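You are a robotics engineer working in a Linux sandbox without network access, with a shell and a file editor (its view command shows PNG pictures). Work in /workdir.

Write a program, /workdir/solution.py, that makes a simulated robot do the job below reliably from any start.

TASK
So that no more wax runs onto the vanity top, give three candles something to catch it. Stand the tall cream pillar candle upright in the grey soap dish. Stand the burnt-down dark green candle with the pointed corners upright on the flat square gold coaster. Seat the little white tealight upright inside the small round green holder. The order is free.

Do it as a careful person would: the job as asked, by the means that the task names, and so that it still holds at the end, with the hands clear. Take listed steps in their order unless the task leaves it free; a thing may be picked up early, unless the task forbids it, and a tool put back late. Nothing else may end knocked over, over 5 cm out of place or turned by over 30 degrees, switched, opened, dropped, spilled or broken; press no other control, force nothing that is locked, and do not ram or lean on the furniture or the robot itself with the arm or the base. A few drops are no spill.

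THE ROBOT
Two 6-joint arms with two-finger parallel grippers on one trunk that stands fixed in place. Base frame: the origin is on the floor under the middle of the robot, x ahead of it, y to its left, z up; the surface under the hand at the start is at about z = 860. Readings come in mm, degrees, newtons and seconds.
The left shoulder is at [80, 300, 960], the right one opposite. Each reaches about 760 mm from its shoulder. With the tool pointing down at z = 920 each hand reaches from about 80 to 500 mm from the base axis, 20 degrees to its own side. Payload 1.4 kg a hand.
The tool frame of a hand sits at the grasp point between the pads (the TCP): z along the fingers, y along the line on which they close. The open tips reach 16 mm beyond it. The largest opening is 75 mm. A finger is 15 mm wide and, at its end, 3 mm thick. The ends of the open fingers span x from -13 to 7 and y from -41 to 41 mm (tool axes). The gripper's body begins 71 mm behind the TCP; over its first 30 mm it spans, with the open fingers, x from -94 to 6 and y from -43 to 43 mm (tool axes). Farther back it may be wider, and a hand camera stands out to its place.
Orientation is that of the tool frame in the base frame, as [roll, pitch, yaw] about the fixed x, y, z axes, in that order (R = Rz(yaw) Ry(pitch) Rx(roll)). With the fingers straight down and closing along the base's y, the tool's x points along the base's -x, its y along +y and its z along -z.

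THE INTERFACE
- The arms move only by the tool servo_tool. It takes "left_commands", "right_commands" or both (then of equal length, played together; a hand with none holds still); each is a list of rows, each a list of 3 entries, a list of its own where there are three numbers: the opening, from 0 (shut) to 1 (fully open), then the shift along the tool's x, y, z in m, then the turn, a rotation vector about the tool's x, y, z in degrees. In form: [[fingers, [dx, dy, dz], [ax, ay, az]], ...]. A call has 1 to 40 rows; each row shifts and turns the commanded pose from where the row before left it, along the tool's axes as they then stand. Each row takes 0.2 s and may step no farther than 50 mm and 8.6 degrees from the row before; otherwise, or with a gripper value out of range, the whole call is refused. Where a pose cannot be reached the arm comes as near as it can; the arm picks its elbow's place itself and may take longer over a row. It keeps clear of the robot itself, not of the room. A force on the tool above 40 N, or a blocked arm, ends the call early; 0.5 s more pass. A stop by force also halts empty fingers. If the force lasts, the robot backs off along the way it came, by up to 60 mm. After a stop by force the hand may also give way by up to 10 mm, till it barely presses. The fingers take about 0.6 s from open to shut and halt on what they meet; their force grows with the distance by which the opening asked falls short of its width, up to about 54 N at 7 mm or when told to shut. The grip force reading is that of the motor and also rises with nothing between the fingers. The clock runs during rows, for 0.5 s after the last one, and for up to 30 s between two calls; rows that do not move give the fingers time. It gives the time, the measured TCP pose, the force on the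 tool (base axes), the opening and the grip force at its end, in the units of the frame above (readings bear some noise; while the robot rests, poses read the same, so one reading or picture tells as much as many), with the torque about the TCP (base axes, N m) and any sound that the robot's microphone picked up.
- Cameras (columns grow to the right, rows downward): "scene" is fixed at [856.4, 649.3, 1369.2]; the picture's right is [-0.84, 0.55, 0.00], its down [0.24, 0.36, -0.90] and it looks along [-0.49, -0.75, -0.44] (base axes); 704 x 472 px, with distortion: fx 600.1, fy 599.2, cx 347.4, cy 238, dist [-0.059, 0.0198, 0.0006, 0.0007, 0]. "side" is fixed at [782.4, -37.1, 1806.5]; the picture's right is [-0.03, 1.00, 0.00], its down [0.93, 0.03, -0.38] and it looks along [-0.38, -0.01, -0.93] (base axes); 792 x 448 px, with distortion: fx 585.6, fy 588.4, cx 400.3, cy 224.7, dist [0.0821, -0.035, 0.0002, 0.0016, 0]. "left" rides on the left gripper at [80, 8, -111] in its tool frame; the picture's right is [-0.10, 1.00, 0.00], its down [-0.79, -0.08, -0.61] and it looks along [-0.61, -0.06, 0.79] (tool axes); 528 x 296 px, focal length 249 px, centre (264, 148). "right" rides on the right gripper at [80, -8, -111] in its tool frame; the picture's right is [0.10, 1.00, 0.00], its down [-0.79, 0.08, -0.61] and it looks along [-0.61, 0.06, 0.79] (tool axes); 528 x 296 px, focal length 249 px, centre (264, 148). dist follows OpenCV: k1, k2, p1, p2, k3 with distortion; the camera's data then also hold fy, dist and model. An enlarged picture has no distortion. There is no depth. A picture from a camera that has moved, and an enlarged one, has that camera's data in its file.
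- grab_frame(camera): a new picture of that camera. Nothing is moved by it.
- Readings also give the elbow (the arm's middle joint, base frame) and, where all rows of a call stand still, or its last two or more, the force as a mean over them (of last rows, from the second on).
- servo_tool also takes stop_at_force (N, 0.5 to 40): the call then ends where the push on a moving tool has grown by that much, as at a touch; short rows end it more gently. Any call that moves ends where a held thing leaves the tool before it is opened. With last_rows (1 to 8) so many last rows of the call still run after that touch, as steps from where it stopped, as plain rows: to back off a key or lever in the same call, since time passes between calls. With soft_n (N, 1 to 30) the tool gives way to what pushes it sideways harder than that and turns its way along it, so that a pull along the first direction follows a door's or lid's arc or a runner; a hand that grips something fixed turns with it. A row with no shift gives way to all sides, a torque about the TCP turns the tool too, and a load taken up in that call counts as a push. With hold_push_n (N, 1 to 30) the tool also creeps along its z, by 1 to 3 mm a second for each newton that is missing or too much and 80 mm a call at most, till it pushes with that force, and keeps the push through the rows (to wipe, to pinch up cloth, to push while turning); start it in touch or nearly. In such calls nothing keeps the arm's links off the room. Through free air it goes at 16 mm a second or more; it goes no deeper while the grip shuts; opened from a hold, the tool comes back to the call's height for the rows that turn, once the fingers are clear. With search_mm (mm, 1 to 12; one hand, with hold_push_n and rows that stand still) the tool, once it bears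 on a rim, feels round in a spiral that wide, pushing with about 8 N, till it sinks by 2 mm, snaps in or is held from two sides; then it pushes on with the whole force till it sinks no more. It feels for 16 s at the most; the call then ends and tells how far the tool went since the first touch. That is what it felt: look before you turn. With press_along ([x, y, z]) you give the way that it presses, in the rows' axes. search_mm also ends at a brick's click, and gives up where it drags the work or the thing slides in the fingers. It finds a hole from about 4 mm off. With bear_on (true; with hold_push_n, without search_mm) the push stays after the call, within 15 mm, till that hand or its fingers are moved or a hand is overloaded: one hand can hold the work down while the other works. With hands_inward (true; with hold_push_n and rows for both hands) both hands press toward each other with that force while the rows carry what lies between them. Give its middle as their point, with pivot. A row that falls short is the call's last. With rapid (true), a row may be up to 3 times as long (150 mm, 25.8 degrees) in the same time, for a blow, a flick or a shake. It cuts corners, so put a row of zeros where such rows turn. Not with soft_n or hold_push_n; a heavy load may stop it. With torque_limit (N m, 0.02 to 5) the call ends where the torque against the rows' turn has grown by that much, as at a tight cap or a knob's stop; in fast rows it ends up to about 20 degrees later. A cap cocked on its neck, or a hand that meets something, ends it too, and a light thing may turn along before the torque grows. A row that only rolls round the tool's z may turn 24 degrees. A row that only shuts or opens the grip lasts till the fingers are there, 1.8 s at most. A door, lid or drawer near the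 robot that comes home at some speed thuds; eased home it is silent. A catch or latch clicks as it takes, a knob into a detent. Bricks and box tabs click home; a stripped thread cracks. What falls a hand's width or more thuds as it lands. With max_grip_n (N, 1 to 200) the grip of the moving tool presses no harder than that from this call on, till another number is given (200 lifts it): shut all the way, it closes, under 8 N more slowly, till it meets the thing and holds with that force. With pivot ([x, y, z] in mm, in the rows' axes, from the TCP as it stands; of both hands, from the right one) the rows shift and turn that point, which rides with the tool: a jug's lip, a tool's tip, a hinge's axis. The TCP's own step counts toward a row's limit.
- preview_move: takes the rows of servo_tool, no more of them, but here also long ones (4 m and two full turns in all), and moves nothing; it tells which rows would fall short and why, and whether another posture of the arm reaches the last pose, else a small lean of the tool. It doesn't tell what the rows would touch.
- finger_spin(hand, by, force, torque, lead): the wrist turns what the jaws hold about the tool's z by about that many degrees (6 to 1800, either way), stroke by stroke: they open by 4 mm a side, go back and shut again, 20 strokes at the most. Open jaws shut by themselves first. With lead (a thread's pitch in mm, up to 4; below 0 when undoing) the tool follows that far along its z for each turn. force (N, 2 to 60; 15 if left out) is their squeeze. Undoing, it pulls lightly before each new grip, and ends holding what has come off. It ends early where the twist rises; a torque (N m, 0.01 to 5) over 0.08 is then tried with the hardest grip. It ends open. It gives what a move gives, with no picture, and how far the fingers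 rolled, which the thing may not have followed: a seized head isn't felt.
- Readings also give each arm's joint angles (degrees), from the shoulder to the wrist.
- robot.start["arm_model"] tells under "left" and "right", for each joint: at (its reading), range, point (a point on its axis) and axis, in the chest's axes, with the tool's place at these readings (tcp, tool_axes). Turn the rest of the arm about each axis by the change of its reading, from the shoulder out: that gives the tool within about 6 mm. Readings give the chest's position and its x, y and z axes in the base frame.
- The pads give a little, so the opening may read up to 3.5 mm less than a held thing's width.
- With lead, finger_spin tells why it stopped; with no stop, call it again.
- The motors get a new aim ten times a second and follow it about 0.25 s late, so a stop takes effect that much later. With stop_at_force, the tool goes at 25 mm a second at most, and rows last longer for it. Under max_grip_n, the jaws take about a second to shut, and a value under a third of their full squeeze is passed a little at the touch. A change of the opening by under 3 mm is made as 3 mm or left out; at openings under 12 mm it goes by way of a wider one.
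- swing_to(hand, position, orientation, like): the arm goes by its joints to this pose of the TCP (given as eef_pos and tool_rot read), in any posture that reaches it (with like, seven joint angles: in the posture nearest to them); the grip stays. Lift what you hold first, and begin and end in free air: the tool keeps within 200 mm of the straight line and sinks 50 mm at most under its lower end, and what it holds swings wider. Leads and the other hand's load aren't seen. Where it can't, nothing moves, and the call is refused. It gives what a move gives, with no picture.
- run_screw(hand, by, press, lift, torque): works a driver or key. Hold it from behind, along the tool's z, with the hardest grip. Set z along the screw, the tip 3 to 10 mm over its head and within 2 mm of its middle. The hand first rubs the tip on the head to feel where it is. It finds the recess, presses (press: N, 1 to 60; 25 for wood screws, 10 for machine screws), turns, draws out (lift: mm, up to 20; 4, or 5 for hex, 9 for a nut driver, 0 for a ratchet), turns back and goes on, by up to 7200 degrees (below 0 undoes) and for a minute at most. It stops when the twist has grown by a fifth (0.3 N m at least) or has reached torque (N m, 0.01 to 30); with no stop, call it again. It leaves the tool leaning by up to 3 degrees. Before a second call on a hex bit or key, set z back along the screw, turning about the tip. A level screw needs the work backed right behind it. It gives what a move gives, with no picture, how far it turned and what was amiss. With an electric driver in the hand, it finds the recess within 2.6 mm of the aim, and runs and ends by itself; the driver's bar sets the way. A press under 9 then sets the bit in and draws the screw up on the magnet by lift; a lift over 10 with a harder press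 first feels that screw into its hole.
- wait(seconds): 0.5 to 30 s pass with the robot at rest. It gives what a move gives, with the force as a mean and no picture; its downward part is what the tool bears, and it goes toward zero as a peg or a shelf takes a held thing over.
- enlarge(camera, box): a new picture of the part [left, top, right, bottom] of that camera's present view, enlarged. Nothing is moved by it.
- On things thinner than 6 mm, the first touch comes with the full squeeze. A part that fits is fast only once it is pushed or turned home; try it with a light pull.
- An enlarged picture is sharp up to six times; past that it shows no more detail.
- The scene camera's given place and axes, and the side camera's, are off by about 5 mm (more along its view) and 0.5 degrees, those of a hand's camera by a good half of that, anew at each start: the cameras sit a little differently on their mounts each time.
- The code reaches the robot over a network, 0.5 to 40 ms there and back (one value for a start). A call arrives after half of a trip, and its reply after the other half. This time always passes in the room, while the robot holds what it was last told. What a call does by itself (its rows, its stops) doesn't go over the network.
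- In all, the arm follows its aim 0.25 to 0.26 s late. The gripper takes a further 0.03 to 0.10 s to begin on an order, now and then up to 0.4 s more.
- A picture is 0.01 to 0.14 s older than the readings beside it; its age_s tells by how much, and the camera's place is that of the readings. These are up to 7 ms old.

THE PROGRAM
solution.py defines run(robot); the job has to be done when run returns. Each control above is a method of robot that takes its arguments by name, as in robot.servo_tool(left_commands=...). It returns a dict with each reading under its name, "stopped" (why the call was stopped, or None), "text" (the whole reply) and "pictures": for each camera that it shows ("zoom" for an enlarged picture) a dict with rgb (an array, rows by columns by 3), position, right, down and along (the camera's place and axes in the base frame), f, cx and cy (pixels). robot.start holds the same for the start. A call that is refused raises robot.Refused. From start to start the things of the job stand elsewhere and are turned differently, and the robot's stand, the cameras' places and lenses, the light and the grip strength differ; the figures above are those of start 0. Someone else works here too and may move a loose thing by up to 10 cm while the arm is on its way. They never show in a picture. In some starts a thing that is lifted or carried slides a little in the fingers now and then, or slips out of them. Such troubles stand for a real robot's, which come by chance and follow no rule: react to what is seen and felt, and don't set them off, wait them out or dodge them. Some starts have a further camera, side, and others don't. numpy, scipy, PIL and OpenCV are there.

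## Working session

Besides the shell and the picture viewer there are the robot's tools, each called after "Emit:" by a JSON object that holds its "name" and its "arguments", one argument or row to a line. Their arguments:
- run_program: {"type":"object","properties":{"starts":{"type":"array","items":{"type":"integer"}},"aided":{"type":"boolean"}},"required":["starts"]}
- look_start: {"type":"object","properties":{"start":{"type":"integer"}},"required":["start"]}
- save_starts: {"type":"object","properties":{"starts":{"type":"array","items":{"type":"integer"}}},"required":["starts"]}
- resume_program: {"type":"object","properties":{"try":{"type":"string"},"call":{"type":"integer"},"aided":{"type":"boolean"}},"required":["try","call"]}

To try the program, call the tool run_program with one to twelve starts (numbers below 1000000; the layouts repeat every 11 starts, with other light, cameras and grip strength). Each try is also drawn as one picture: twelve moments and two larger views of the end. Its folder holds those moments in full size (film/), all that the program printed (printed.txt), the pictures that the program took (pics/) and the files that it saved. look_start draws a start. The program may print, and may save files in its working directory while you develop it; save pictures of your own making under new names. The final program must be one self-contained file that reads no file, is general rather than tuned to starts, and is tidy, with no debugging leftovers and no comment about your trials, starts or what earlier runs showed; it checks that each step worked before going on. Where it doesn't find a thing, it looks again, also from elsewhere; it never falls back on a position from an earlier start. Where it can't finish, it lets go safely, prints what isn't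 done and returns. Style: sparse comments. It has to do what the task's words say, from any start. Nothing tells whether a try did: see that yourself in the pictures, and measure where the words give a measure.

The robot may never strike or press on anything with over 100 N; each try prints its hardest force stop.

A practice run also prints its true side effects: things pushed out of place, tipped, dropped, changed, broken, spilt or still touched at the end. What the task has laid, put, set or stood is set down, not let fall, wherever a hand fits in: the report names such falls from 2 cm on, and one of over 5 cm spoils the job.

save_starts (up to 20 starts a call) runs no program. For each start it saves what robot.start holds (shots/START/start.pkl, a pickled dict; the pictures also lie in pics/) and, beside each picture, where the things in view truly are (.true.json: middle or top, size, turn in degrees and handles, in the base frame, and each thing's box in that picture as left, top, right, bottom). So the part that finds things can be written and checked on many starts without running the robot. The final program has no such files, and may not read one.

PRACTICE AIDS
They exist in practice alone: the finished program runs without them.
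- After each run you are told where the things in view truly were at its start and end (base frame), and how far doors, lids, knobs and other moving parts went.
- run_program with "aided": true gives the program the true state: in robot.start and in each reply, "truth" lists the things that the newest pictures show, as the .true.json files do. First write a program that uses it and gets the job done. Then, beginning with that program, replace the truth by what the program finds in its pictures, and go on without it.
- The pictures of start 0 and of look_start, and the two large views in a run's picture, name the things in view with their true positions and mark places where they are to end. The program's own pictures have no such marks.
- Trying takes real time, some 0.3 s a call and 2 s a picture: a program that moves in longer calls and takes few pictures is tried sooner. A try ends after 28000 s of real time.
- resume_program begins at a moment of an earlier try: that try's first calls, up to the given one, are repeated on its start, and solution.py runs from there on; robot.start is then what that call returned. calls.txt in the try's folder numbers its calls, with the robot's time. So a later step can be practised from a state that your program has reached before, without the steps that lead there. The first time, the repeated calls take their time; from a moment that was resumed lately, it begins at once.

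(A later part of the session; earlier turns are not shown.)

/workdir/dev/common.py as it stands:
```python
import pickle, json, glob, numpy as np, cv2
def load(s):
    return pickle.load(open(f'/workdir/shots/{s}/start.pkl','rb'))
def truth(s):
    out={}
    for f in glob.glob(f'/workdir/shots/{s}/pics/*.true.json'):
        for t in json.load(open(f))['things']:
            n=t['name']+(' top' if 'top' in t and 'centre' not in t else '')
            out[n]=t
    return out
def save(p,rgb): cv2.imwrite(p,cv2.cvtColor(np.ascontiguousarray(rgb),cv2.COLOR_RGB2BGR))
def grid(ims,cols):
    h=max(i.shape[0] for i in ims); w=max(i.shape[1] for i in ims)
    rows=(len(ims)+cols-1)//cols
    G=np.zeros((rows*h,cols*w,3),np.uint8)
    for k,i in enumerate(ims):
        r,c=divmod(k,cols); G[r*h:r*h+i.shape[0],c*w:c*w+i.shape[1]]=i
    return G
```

```bash
cd /workdir; cat dev/shapefit.py dev/sf2.py dev/sf3.py; cat dev/col.py; cat solution.py | tail -60
```

```text
from fit0 import *
import sys
np.set_printoptions(precision=2,suppress=True,linewidth=200)
def union_samples(cam,parts,spacing=4,extra=()):
    V=np.vstack(parts);uv=proj(cam,V);off=np.cumsum([0]+[len(p) for p in parts]);out=[]
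    H=[cv2.convexHull(uv[a:b].astype(np.float32),returnPoints=False)[:,0]+a for a,b in zip(off,off[1:])]
    for m,i in enumerate(H):
        a=uv[i];b=np.roll(a,-1,0);L=np.linalg.norm(b-a,axis=1)+1e-9;c=np.r_[0,np.cumsum(L)]
        n=max(8,int(c[-1]/spacing));s=(np.arange(n)+.5)/n*c[-1];k=np.searchsorted(c,s)-1;t=((s-c[k])/L[k])
        d=(b-a)[k]/L[k][:,None];N=np.c_[d[:,1],-d[:,0]]
        if ((a[k]-a.mean(0))*N).sum()<0:N=-N
        q=a[k]+t[:,None]*(b-a)[k];keep=np.ones(n,bool)
        for m2,j in enumerate(H):
            if m2!=m and m not in extra and m2 not in extra:
                keep&=np.array([cv2.pointPolygonTest(uv[j].astype(np.float32),(float(u),float(v)),True)<(-.5 if m2<m else .5) for u,v in q+N*.0])
        out.append((i[k][keep],np.roll(i,-1)[k][keep],t[keep],N[keep]))
    return [np.concatenate(z) for z in zip(*out)]
def fitshape(model,p0,psig,views,extra=(),show='/tmp/a.png',iters=(4,3,2,1.5,1,1,.8,.8),init=None,size=330,valid=None):
    # views: (pic, T(4x4), sig6)
    nv=len(views);p0=np.array(p0,float);x=np.r_[p0,np.zeros(6*nv)];n=len(p0)
    def P(x,j):
        pic,T,sg=views[j];y=x[n+6*j:n+6*j+6];R=Rot.from_rotvec(y[:3],degrees=True).as_matrix()@T[:3,:3]
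        return [a@R.T+T[:3,3]+y[3:] for a in model(x[:n])]
    scale=[v[0]['f']/((v[1][:3,3]-v[0]['position'])@v[0]['along']) for v in views]
    imgs=[cv2.GaussianBlur(v[0]['rgb'].astype(np.float32),(0,0),max(.7,.25*s)) for v,s in zip(views,scale)]
    for j,(pic,T,sg) in enumerate(views):
        s=scale[j];parts=P(x,j);V=np.vstack(parts);i0,i1,t,N=union_samples(pic,parts,2*s,extra);uv=proj(pic,V[i0]*(1-t[:,None])+V[i1]*t[:,None])
        big=np.log(cv2.GaussianBlur(imgs[j],(0,0),s*.6)+12)
        r=np.arange(-(init or 18),(init or 18)+.1,1);D=np.stack(np.meshgrid(r,r),-1).reshape(-1,1,2)
        q=uv+D*s;H,W=big.shape[:2];ok=(q[...,0]>2)&(q[...,0]<W-2)&(q[...,1]>2)&(q[...,1]<H-2)
        sc=(np.minimum(np.linalg.norm(samp(big,q+N*s*1.2)-samp(big,q-N*s*1.2),axis=-1),.5)*ok).sum(1);d=D[sc.argmax(),0]
        x[n+6*j+3:n+6*j+6]=d[0]*pic['right']+d[1]*pic['down']
    for L in iters:
        C=[]
        for j,(pic,T,sg) in enumerate(views):
            s=scale[j];parts=P(x,j);V=np.vstack(parts);i0,i1,t,N=union_samples(pic,parts,2*s,extra);X=V[i0]*(1-t[:,None])+V[i1]*t[:,None];uv=proj(pic,X)
            H,W=imgs[j].shape[:2];ok=(uv[:,0]>L*s)&(uv[:,0]<W-L*s)&(uv[:,1]>L*s)&(uv[:,1]<H-L*s)
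            if valid is not None: V0=np.vstack(model(x[:n]));ok&=valid(V0[i0]*(1-t[:,None])+V0[i1]*t[:,None])
            tt=np.linspace(-L*s,L*s,41);q=uv[:,None]+tt[None,:,None]*N[:,None];h=max(.6,.25*s)
            g=np.linalg.norm(samp(imgs[j],q+h*N[:,None])-samp(imgs[j],q-h*N[:,None]),axis=-1);k=g.argmax(1)
            w=np.minimum(g.max(1)/15,1)*(k>0)*(k<40)*ok;C.append((i0,i1,t[:,None],N,uv+tt[k,None]*N,w))
        def rv(x,j):
            i0,i1,t,N,tg,w=C[j];V=np.vstack(P(x,j));return w*((proj(views[j][0],V[i0]*(1-t)+V[i1]*t)-tg)*N).sum(1)/scale[j]
        for it in range(3):
            A=np.diag(np.r_[1/np.array(psig,float)**2*np.ones(n),np.concatenate([1/np.array(v[2],float)**2 for v in views])]);b=-A@(x-np.r_[p0,np.zeros(6*nv)])
            for j in range(nv):
                idx=np.r_[np.arange(n),n+6*j+np.arange(6)];r=rv(x,j);J=np.array([(rv(x+1e-3*np.eye(len(x))[i],j)-r)/1e-3 for i in idx]).T
                W_=1/(1+(r/(L*.3))**2)/.6**2;A[np.ix_(idx,idx)]+=J.T@(J*W_[:,None]);b[idx]-=J.T@(r*W_)
            x=x+np.linalg.solve(A,b)
    print('params',x[:n],'\n  sd',np.sqrt(np.diag(np.linalg.inv(A)))[:n])
    print('  med res',np.array([np.median(abs(rv(x,j)[C[j][5]>.5])) if (C[j][5]>.5).any() else -1 for j in range(nv)]))
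    ims=[]
    for j,(pic,T,sg) in enumerate(views):
        im=pic['rgb'].copy();i0,i1,t,N,tg,w=C[j];V=np.vstack(P(x,j));uv=proj(pic,V[i0]*(1-t)+V[i1]*t)
        for u in uv: cv2.circle(im,tuple(np.round((u-.5)*16).astype(int)),20,(255,0,0),-1,cv2.LINE_AA,4)
        c=(uv.max(0)+uv.min(0))/2;r=(uv.max(0)-uv.min(0)).max()*.58
        ims.append(cv2.warpAffine(im,np.array([[size/2/r,0,size/2-c[0]*size/2/r],[0,size/2/r,size/2-c[1]*size/2/r]]),(size,size),flags=cv2.INTER_AREA))
    return x,ims
def Tof(t):
    T=np.eye(4);T[:3,:3]=Rot.from_euler('z',t['yaw'],degrees=True).as_matrix();T[:3,3]=[t['centre'][0],t['centre'][1],860];return T
def zooms(name,tags=None):
    V=[]
    for run,s in(('003',4),('005',19),('005',11)):
        L=pickle.load(open(f'../runs/{run}_start{s}/log.pkl','rb'));T=truth(s)
        for e in L:
            if e['kind']=='zoom' and e['tag'] in (tags or [name]):
                fx=e['cam'] in('scene','side')
                V.append((e['pic'],Tof(T[name]),[.4,.4,.6,8,8,8] if fx else [2,2,2,10,10,10]))
    return V
from shapefit import *
# local frame = world axes (yaw 0), origin at the centre of the square body
def green(p):
    a,c,a2,z2,c2,zl,w,mid,mw=p[:9]
    parts=[np.vstack([ring(a,a,c,.5,3),ring(a2,a2,c2,z2,3)])]
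    for k,(sx,sy) in enumerate([(1,1),(-1,1),(-1,-1),(1,-1)]):
        t,h,w,=p[9+3*k:12+3*k]
        def sq(lo,hi,cc,z):
            r=ring((hi-lo)/2,(hi-lo)/2,cc,z,3);r[:,:2]+=(hi+lo)/2;return r
        lo=a2-w
        P=np.vstack([sq(lo,a2,c2,z2),sq((lo+t-2)/2+mw,(a2+t+2)/2+mid,4.5,(z2+h)/2),sq(t-2.2,t+2.2,2.1,h-2),sq(t-.8,t+.8,.7,h)])
        parts.append(P*[sx,sy,1])
    return parts
V=zooms('burnt-down candle',['green','burnt-down candle'])
for v in V:
    v[1][:3,:3]=np.eye(3);v[1][1,3]+=1.5
V=[v for i,v in enumerate(V) if i not in (4,5,12,13)]
p0=[29.5,4,28,24.5,3,0,0,1.5,-.8, 19,48,15, 19.5,55,17, 20.3,64,22, 20.2,41,12]
x,ims=fitshape(green,p0,[.2,2,1,3,2,1,1,2,2]+[3,5,4]*4,V,size=300,iters=(4,4,3,3,3,2,2,2,1.5,1.5,1,1),init=16)
save('/tmp/a.png',grid(ims[:15],5))
from shapefit import *
# finger silhouettes in the tool frame
def finger(p):
    xa,xb,t0,z1,t1,xh1,z2,t2,xh2,i2,xa2,zt=p
    tip=np.array([[xa,0,zt-1],[xa-1,0,zt],[xa,t0,zt-1],[xa-1,t0,zt],[xb,0,zt],[xb,t0,zt],[xa,0,z1],[xa,t1,z1],[xh1,0,z1],[xh1,t1,z1]])
    mid=np.array([[xa,0,z1],[xa,t1,z1],[xh1,0,z1],[xh1,t1,z1],[xa2,i2,z2],[xa2,t2,z2],[xh2,i2,z2],[xh2,t2,z2]])
    return [tip,mid]
D=[]
for s in (19,11):
    L=pickle.load(open(f'../runs/005_start{s}/log.pkl','rb'))
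    for e in L:
        if e['tag']=='finger':
            h=e['cam'];p,R=pose(e['r'],h);c=dict(e['pic'])
            st=load(s);p,R=pose(st,h);c0=st['pictures'][h];A0=np.array([c0[k] for k in('right','down','along')])
            ref=[q for q in L if q['tag']=='finger' and q['kind']=='pic' and q['r'] is e['r']][0]['pic'];A=np.array([ref[k] for k in('right','down','along')])
            if np.linalg.norm(ref['position']-c['position'])>.15: print('crept',s,h,e['r'][h+'_finger_gap']);continue
            c['position']=R.T@(c0['position']-p)
            for k in('right','down','along'):c[k]=R.T@A0.T@A@c[k]
            D.append((c,(s==11)*2+(h=='right'),max(0,e['r'][h+'_finger_gap']),e['kind']))
print([ (np.round(d[0]['position'],1),d[2]) for d in D[::10]],[d[2] for d in D[:10:2]])
p0=np.array([7,-5,2,-10,6,-27,-55,20,-65,3,6,16.]);n=len(p0);x=np.r_[p0,np.zeros(12)]
ps=np.r_[.01,3,2,8,3,5,.01,5,8,3,3,.01,[3]*12]
def parts(x,d):
    o=x[n+3*d[1]:n+3*d[1]+3]
    return [(a+[0,d[2]/2,0])*[1,s,1]+o for s in(1,-1) for a in finger(x[:n])]
for L in (4,4,3,3,2,2,1,1,.7,.7):
    C=[]
    for d in D:
        c=d[0];s=c['f']/140;P=parts(x,d);V=np.vstack(P);i0,i1,t,N=union_samples(c,P,2*s);t=t[:,None];X=V[i0]*(1-t)+V[i1]*t;uv=proj(c,X)
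        im=cv2.GaussianBlur(c['rgb'].astype(np.float32),(0,0),.7).mean(2);tt=np.linspace(-L*s,L*s,41);q=uv[:,None]+tt[None,:,None]*N[:,None]
        g=samp(im,q+.6*N[:,None])-samp(im,q-.6*N[:,None]);k=g.argmax(1);w=(g.max(1)>25)*(k>0)*(k<40)*(X[:,2]>-45)*(uv[:,1]<290)*(uv[:,0]>5)*(uv[:,0]<523)
        C.append((i0,i1,t,N,uv+tt[k,None]*N,w/s))
    def f(x):
        o=[(x-np.r_[p0,np.zeros(12)])/ps*.3]
        for d,(i0,i1,t,N,tg,w) in zip(D,C):
            V=np.vstack(parts(x,d));o.append(w*((proj(d[0],V[i0]*(1-t)+V[i1]*t)-tg)*N).sum(1))
        return np.concatenate(o)
    r=least_squares(f,x,loss='cauchy',f_scale=L*.3,max_nfev=6);x=r.x
print(x[:n],x[n:].reshape(4,3),np.median(abs(r.fun[r.fun!=0])))
ims=[]
for j in (0,1,5):
    d=D[j];im=d[0]['rgb'].copy();i0,i1,t,N,tg,w=C[j];V=np.vstack(parts(x,d))
    for u in proj(d[0],V[i0]*(1-t)+V[i1]*t): cv2.circle(im,tuple(np.round((u-.5)*16).astype(int)),14,(255,0,0),-1,cv2.LINE_AA,4)
    ims.append(im)
save('/tmp/b.png',grid(ims,3))
from fit0 import *
np.set_printoptions(precision=2,suppress=True,linewidth=200)
M['pillar candle']=[circ(34,1),circ(34,115)];M['tealight']=[circ(19,16)];M['soap dish']=[ring(62.3,44.8,25,23.5)]
M['burnt-down candle']=[ring(29,29,6,0),ring(27,27,4,24)]
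def feats(rgb):
    l=np.log(cv2.GaussianBlur(rgb.astype(np.float32),(0,0),.8)+8)
    F=np.dstack([l[...,1],l[...,1]-l[...,0],l[...,2]-(l[...,0]+l[...,1])/2])
    m=(F[...,2]<-.35)&(abs(F[...,1])<.25)&(F[...,0]<5.2)
    ref=np.median(F[m],0);return F-ref,ref
S={}
def add(kind,cam,T,mask=None):
    F,ref=feats(cam['rgb']);S.setdefault((kind,'ref'),[]).append(np.r_[ref,ref,ref,ref])
    H,W=F.shape[:2];ms={}
    for n in M:
        P=world(M[n],T[n]);m=np.zeros((H,W),np.uint8)
        if ((P-cam['position'])@cam['along']).min()>20:
            cv2.fillConvexPoly(m,np.round(cv2.convexHull(proj(cam,P).astype(np.float32))[:,0]-.5).astype(np.int32),1)
        ms[n]=m
    for n,m in ms.items():
        o=sum(cv2.dilate(q,np.ones((5,5))) for k,q in ms.items() if k!=n)+(0 if mask is None else mask)
        i=(cv2.erode(m,np.ones((3,3)))>0)&(o==0);out=(cv2.dilate(m,np.ones((21,21)))>cv2.dilate(m,np.ones((7,7))))&(o==0)
        if i.sum()>.5*m.sum() and i.sum()>50 and out.sum()>50:
            S.setdefault((kind,n),[]).append(np.r_[np.percentile(F[i],[15,50,85],axis=0).ravel(),np.median(F[out],0)])
out=pickle.load(open('camfit.pkl','rb'))
for s in (2,8,17):
    L=pickle.load(open(f'../runs/004_start{s}/log.pkl','rb'));T=truth(s)
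    for (s_,i),o in out.items():
        if s_==s and o and o[2]>.7 and o[3]>=3 and L[i]['tag']=='cal': add('hand',moved(L[i]['pic'],o[0]),T,FM)
import fit0
for s in range(20):
    d=load(s);T=truth(s)
    for c in('scene','side'):
        cam=d['pictures'][c];fit0.FM=np.zeros(cam['rgb'].shape[:2],np.uint8)
        o=camfit(cam,[world(M[n],T[n]) for n in M])
        if o and o[2]>.6: add(c,moved(cam,o[0]),T)
print('per-picture medians [lum, green, blue]: 5% / 50% / 95% over pictures; then within-object 15..85 of lum; surroundings')
for k in sorted(S,key=lambda k:k[::-1]):
    A=np.array(S[k]);q=np.percentile(A,[5,50,95],axis=0)
    print(k[1][:9].ljust(9),k[0].ljust(5),len(A),'L',q[:,3],'G',q[:,4],'B',q[:,5],'| L15/85',q[1,[0,6]],'G',q[1,[1,7]],'B',q[1,[2,8]],'| out L',q[[0,2],9],'B',q[[0,2],11])
    return np.stack([c['f']*x+c['cx'],c.get('fy',c['f'])*y+c['cy']],-1)
class B:
    def __init__(s,robot):
        s.robot=robot;s.log=[];s.cmd={h:pose(robot.start,h) for h in('left','right')};s.last=robot.start;s.g={'left':1,'right':1}
        s.truth={}
        for t in robot.start.get('truth',[]):
            if 'centre' in t: s.truth[t['name']]=t
    def move(s,h,p,R=None,g=None,step=25,tag='',hold=1,quiet=False,**kw):
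        p0,R0=s.cmd[h];p=np.array(p,float)
        if R is None:R=R0
        if g is None:g=s.g[h]
        s.g[h]=g
        rv=Rot.from_matrix(R0.T@R).as_rotvec()
        n=int(max(1,np.ceil(np.linalg.norm(p-p0)/step),np.ceil(np.degrees(np.linalg.norm(rv))/6)))
        rows=[]
        for i in range(n):
            Ri=R0@Rot.from_rotvec(rv*i/n).as_matrix()
            rows.append([g,(Ri.T@(p-p0)/n/1000).tolist(),np.degrees(rv/n).tolist()])
        rows+=[[g,[0,0,0],[0,0,0]]]*hold
        r=s.robot.servo_tool(**{h+'_commands':rows},**kw)
        s.cmd[h]=(p,R);s.last=r
        pm,Rm=pose(r,h)
        if not quiet: print(tag,h,r['clock'],'err',np.round(pm-p,1),np.round(Rot.from_matrix(Rm@R.T).as_rotvec(degrees=True),1),'F',r[h+'_contact_force'],r[h+'_finger_gap'],r[h+'_finger_force'],r['stopped'])
        s.log.append(dict(kind='move',tag=tag,hand=h,cmd=(p,R),r=r))
        return r
    def look(s,c,tag=''):
        r=s.robot.grab_frame(camera=c);s.log.append(dict(kind='pic',tag=tag,cam=c,pic=r['pictures'][c],truth=r.get('truth'),r=s.last));return r['pictures'][c]
    def zoom(s,c,P,half,tag=''):
        cam=s.robot.start['pictures'][c] if c in('scene','side') else s.look(c,tag)
        u,v=proj(cam,P);H,W=cam['rgb'].shape[:2]
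        w=half*cam['f']/((np.array(P)-cam['position'])@cam['along'])
        box=[int(max(0,u-w*W/H)),int(max(0,v-w)),int(min(W,u+w*W/H)),int(min(H,v+w))]
        try: r=s.robot.enlarge(camera=c,box=box)
        except s.robot.Refused as e: print('refused',box,e);return
        s.log.append(dict(kind='zoom',tag=tag,cam=c,pic=r['pictures']['zoom'],truth=r.get('truth'),r=s.last,box=box));return r['pictures']['zoom']
    def done(s):
        pickle.dump(s.log,open('log.pkl','wb'))
def run(robot):
    b=B(robot);h='right';np.set_printoptions(precision=1,suppress=True)
    b.move(h,b.cmd[h][0]+[-20,0,100],quiet=True)
    rng=np.random.default_rng(1)
    for P,R in(([640,-130,990],tool(0,52)),([520,-100,960],tool(22,28))):
      P=np.array(P,float)
      for gain,hold in((1,1),(.5,1),(.5,0)):
        for app in([-30,0,25],[0,0,20]):
            b.move(h,P+app,R,quiet=True);r=b.move(h,P,R,quiet=True,step=12,hold=hold);out=[]
            for k in range(6):
                e=pose(r,h)[0]-P;out.append(str(e))
                r=b.move(h,b.cmd[h][0]-gain*e,quiet=True,hold=hold)
            print(gain,hold,' '.join(out))
      b.move(h,P+[0,0,25],R,quiet=True);out=[]
      for k in range(14):
          r=b.move(h,b.cmd[h][0]+[0,0,-2],quiet=True,hold=0);out.append(pose(r,h)[0][2]-b.cmd[h][0][2])
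      print('down2',np.array(out));out=[]
      for k in range(14):
          r=b.move(h,b.cmd[h][0]+[0,0,2],quiet=True,hold=0);out.append(pose(r,h)[0][2]-b.cmd[h][0][2])
      print('up2',np.array(out));out=[]
      for st in(1,2,4,8,20):
          b.move(h,P+[0,0,20],R,quiet=True);r=b.move(h,P,quiet=True,step=st,hold=0);e=pose(r,h)[0]-P;r=robot.wait(seconds=1);print('step',st,e,pose(r,h)[0]-P)
    b.done()
```

View /workdir/start0/pics/000_scene.png

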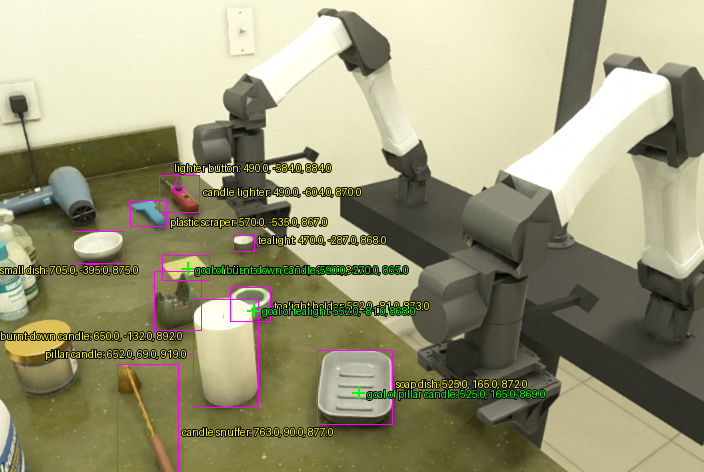

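View /workdir/start0/pics/000_side.png

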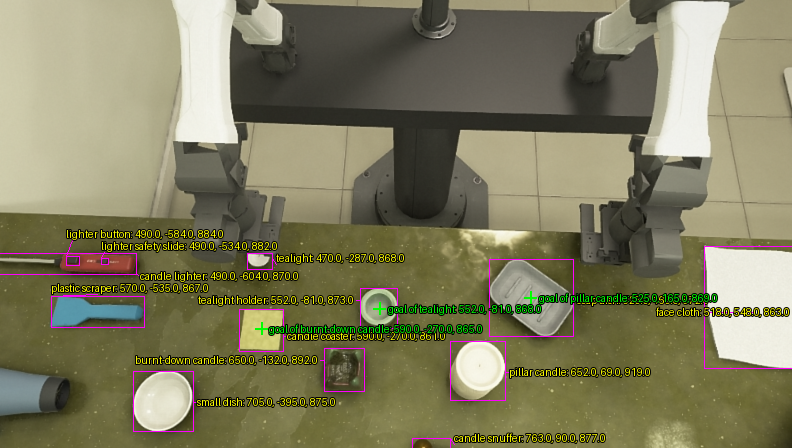

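```bash
cd /workdir/dev; cat vis0.py fit0.py; python -c "
from common import *
for s in range(11):
    T=truth(s)
    print(s,' '.join('%s %s %d'%(n[:9],np.round(T[n]['centre'][:2]).astype(int),T[n]['yaw']) for n in ['pillar candle','soap dish','burnt-down candle','candle coaster','tealight','tealight holder']))
print(T['pillar candle'])
"
python - <<'E'
from common import *
L=pickle.load(open('../runs/004_start8/log.pkl','rb'))
P=[e for e in L if e['kind']=='pic']
save('/tmp/a.png',grid([e['pic']['rgb'] for e in P[2::7]][:9],3))
E
```

```text
import numpy as np, cv2, pickle
from scipy.spatial.transform import Rotation as Rot
from scipy import ndimage
from base import proj, pose, tool
from common import *
def ring(a,b,c,z,n=12):
    P=[]
    for k,(sx,sy) in enumerate([(1,1),(-1,1),(-1,-1),(1,-1)]):
        t=np.radians(90*k+np.linspace(0,90,n+1)[:-1 if a==c and b==c else None])
        P.append(np.c_[sx*(a-c)+c*np.cos(t),sy*(b-c)+c*np.sin(t),np.full(len(t),z)])
    return np.vstack(P)
def circ(r,z): return ring(r,r,r,z)
M={'pillar candle':[circ(34,1),circ(34,115)],
   'soap dish':[ring(54,36,20,1),ring(62.5,45,26,24)],
   'candle coaster':[ring(32,32,.3,0,1),ring(32,32,.3,2,1)],
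   'tealight':[circ(19,15)],
   'tealight holder':[circ(29.5,2),circ(29.5,26)],
   'burnt-down candle':[ring(30,30,8,0),ring(28,28,8,28)]}
def world(rings,t):
    R=Rot.from_euler('z',t['yaw'],degrees=True).as_matrix()
    return np.vstack(rings)@R.T+[t['centre'][0],t['centre'][1],860]
def draw(img,cam,P,col=(255,0,0),k=1):
    if ((P-cam['position'])@cam['along']).min()<20: return
    uv=proj(cam,P)
    h=cv2.convexHull(uv.astype(np.float32))[:,0]
    cv2.polylines(img,[np.round((h*k-.5)*16).astype(np.int32)],True,col,1,cv2.LINE_AA,4)
from vis0 import *
from scipy.optimize import least_squares
def hull_samples(cam,P,spacing=3,nmax=120):
    if ((P-cam['position'])@cam['along']).min()<20: return None
    uv=proj(cam,P)
    i=cv2.convexHull(uv.astype(np.float32),returnPoints=False)[:,0]
    a=uv[i];b=np.roll(a,-1,0);L=np.linalg.norm(b-a,axis=1);c=np.r_[0,np.cumsum(L)]
    n=int(np.clip(c[-1]/spacing,16,nmax));s=(np.arange(n)+.5)/n*c[-1]
    k=np.searchsorted(c,s)-1;t=((s-c[k])/L[k])[:,None]
    X=P[i][k]*(1-t)+np.roll(P[i],-1,0)[k]*t
    d=(b-a)[k]/L[k][:,None];N=np.c_[d[:,1],-d[:,0]]
    if ((a[k]-a.mean(0))*N).sum()<0:N=-N
    return X,N
def samp(img,uv):
    sh=uv.shape[:-1]
    m=(uv.reshape(-1,sh[-1],2)-.5).astype(np.float32)
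    return cv2.remap(img,m[...,0],m[...,1],cv2.INTER_LINEAR,borderMode=cv2.BORDER_REPLICATE).reshape(sh+img.shape[2:])
def moved(cam,x):
    R=Rot.from_rotvec(x[:3],degrees=True).as_matrix();c=dict(cam)
    for k in('right','down','along'):c[k]=R@cam[k]
    c['position']=cam['position']+x[3:];return c
def fingermask(rgb):
    g=cv2.GaussianBlur(rgb,(0,0),1).astype(float)
    m=((g.max(2)<85)&(g.max(2)-g.min(2)<22)).astype(np.uint8);m[:100]=0
    m=cv2.morphologyEx(m,cv2.MORPH_OPEN,np.ones((3,3)))
    return m
FM=np.zeros((296,528),np.uint8)
cv2.fillPoly(FM,[np.array([[198,108],[212,120],[214,225],[316,225],[316,110],[330,104],[375,170],[470,230],[430,296],[110,296],[65,240],[160,170]])],1)
def camfit(cam,objs,x0=None):
    img=np.log(cv2.GaussianBlur(cam['rgb'].astype(np.float32),(0,0),.7)+12);H,W=img.shape[:2]
    def pts(c):
        o=[(hull_samples(c,P),j) for j,P in enumerate(objs)];o=[(a,j) for a,j in o if a]
        X=np.vstack([a[0] for a,j in o]);N=np.vstack([a[1] for a,j in o]);J=np.concatenate([[j]*len(a[0]) for a,j in o])
        return X,N,J
    def ok(uv): 
        return (uv[...,0]>3)&(uv[...,0]<W-3)&(uv[...,1]>3)&(uv[...,1]<H-3)&(samp(FM,uv if uv.ndim>2 else uv[None]).reshape(uv.shape[:-1])==0)
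    x=np.zeros(6) if x0 is None else x0.copy()
    if x0 is None:
        X,N,J=pts(cam);best=-1
        big=cv2.GaussianBlur(img,(0,0),1.5)
        for a in np.arange(-6,6.1,.5):
          for r in (-3,-1.5,0,1.5,3):
            xs=[np.r_[a*cam['right']+b*cam['down']+r*cam['along'],0,0,0] for b in np.arange(-4,4.1,.5)]
            uv=np.array([proj(moved(cam,q),X) for q in xs])
            s=(np.minimum(np.linalg.norm(samp(big,uv+2*N)-samp(big,uv-2*N),axis=-1),.7)*ok(uv)).sum(1)
            if s.max()>best:best=s.max();x=xs[s.argmax()]
    for L,sig in((6,2),(4,1.5),(3,1),(2.5,.6),(2,.4),(2,.4)):
        c=moved(cam,x);X,N,J=pts(c);uv=proj(c,X);k=ok(uv);X,N,uv,J=X[k],N[k],uv[k],J[k]
        if len(X)<30:return None
        t=np.arange(-L,L+.01,.25);q=uv[:,None]+t[None,:,None]*N[:,None]
        lin=np.exp(img)
        g=np.linalg.norm(samp(lin,q+.6*N[:,None])-samp(lin,q-.6*N[:,None]),axis=-1)
        j=g.argmax(1);w=np.minimum(g.max(1)/25,1)*((j>0)&(j<len(t)-1));tgt=uv+t[j,None]*N
        f=lambda y:np.r_[w*((proj(moved(cam,y),X)-tgt)*N).sum(1),y[:3]/30,y[3:]/100]
        r=least_squares(f,x,loss='cauchy',f_scale=sig);x=r.x
    res=r.fun[:len(w)]/np.maximum(w,1e-6)
    C=np.linalg.inv(r.jac.T@r.jac)*.25
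    good=(abs(res)<.8)&(w>.3)
    return x,np.sqrt(np.diag(C)),good.mean(),len(set(J[good])),{j:np.median(res[(J==j)&(w>.3)]) for j in set(J[w>.3])}
if __name__=='__main__':
  out={}
  for s in (2,8,17):
    L=pickle.load(open(f'../runs/004_start{s}/log.pkl','rb'));T=truth(s)
    objs=[world(M[n],T[n]) for n in M]
    for i,e in enumerate(L):
      if e['kind']=='pic' and e['tag'] in('cal','small'):
        o=camfit(e['pic'],objs)
        out[s,i]=o
  pickle.dump(out,open('camfit.pkl','wb'))
0 pillar ca [652  69] 171 soap dish [525 165] 53 burnt-dow [ 650 -132] -90 candle co [ 590 -270] -90 tealight [ 470 -287] 102 tealight  [552 -81] 137
1 pillar ca [586 113] -100 soap dish [543 306] 87 burnt-dow [600 -32] -90 candle co [ 540 -170] -90 tealight [500 -69] 107 tealight  [493  98] -11
2 pillar ca [617 147] 16 soap dish [480 365] 75 burnt-dow [600  18] -90 candle co [ 540 -120] -90 tealight [476 -37] 27 tealight  [462 138] 155
3 pillar ca [617 230] 68 soap dish [412 340] 60 burnt-dow [600  18] -90 candle co [ 540 -120] -90 tealight [433   9] -47 tealight  [410 114] -121
4 pillar ca [683 252] 4 soap dish [555 312] -101 burnt-dow [650 -32] -90 candle co [ 590 -170] -90 tealight [ 498 -106] -24 tealight  [512  16] 90
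5 pillar ca [625 158] -75 soap dish [434 319] -9 burnt-dow [600 -32] -90 candle co [ 540 -170] -90 tealight [457  69] -150 tealight  [378  89] -174
6 pillar ca [589 153] -69 soap dish [458 224] -176 burnt-dow [600 -32] -90 candle co [ 540 -170] -90 tealight [ 413 -188] 28 tealight  [403  22] -78
7 pillar ca [652 143] 12 soap dish [457 234] 97 burnt-dow [650 -82] -90 candle co [ 590 -220] -90 tealight [ 500 -175] 36 tealight  [481  77] 166
8 pillar ca [552 197] -169 soap dish [473 333] -21 burnt-dow [550  18] -90 candle co [ 490 -120] -90 tealight [326 106] -107 tealight  [392 -17] -96
9 pillar ca [635 230] -42 soap dish [605 390] 50 burnt-dow [650  18] -90 candle co [ 590 -120] -90 tealight [ 454 -150] 84 tealight  [494  91] 134
10 pillar ca [575 198] 91 soap dish [464 305] 4 burnt-dow [600  18] -90 candle co [ 540 -120] -90 tealight [398  36] -136 tealight  [490 107] -165
{'name': 'pillar candle', 'centre': [575.0, 198.0, 919.0], 'size': [68.0, 68.0, 119.0], 'yaw': 91.0, 'tilt': 0, 'foot_top_z': [860.0, 979.0]}
```

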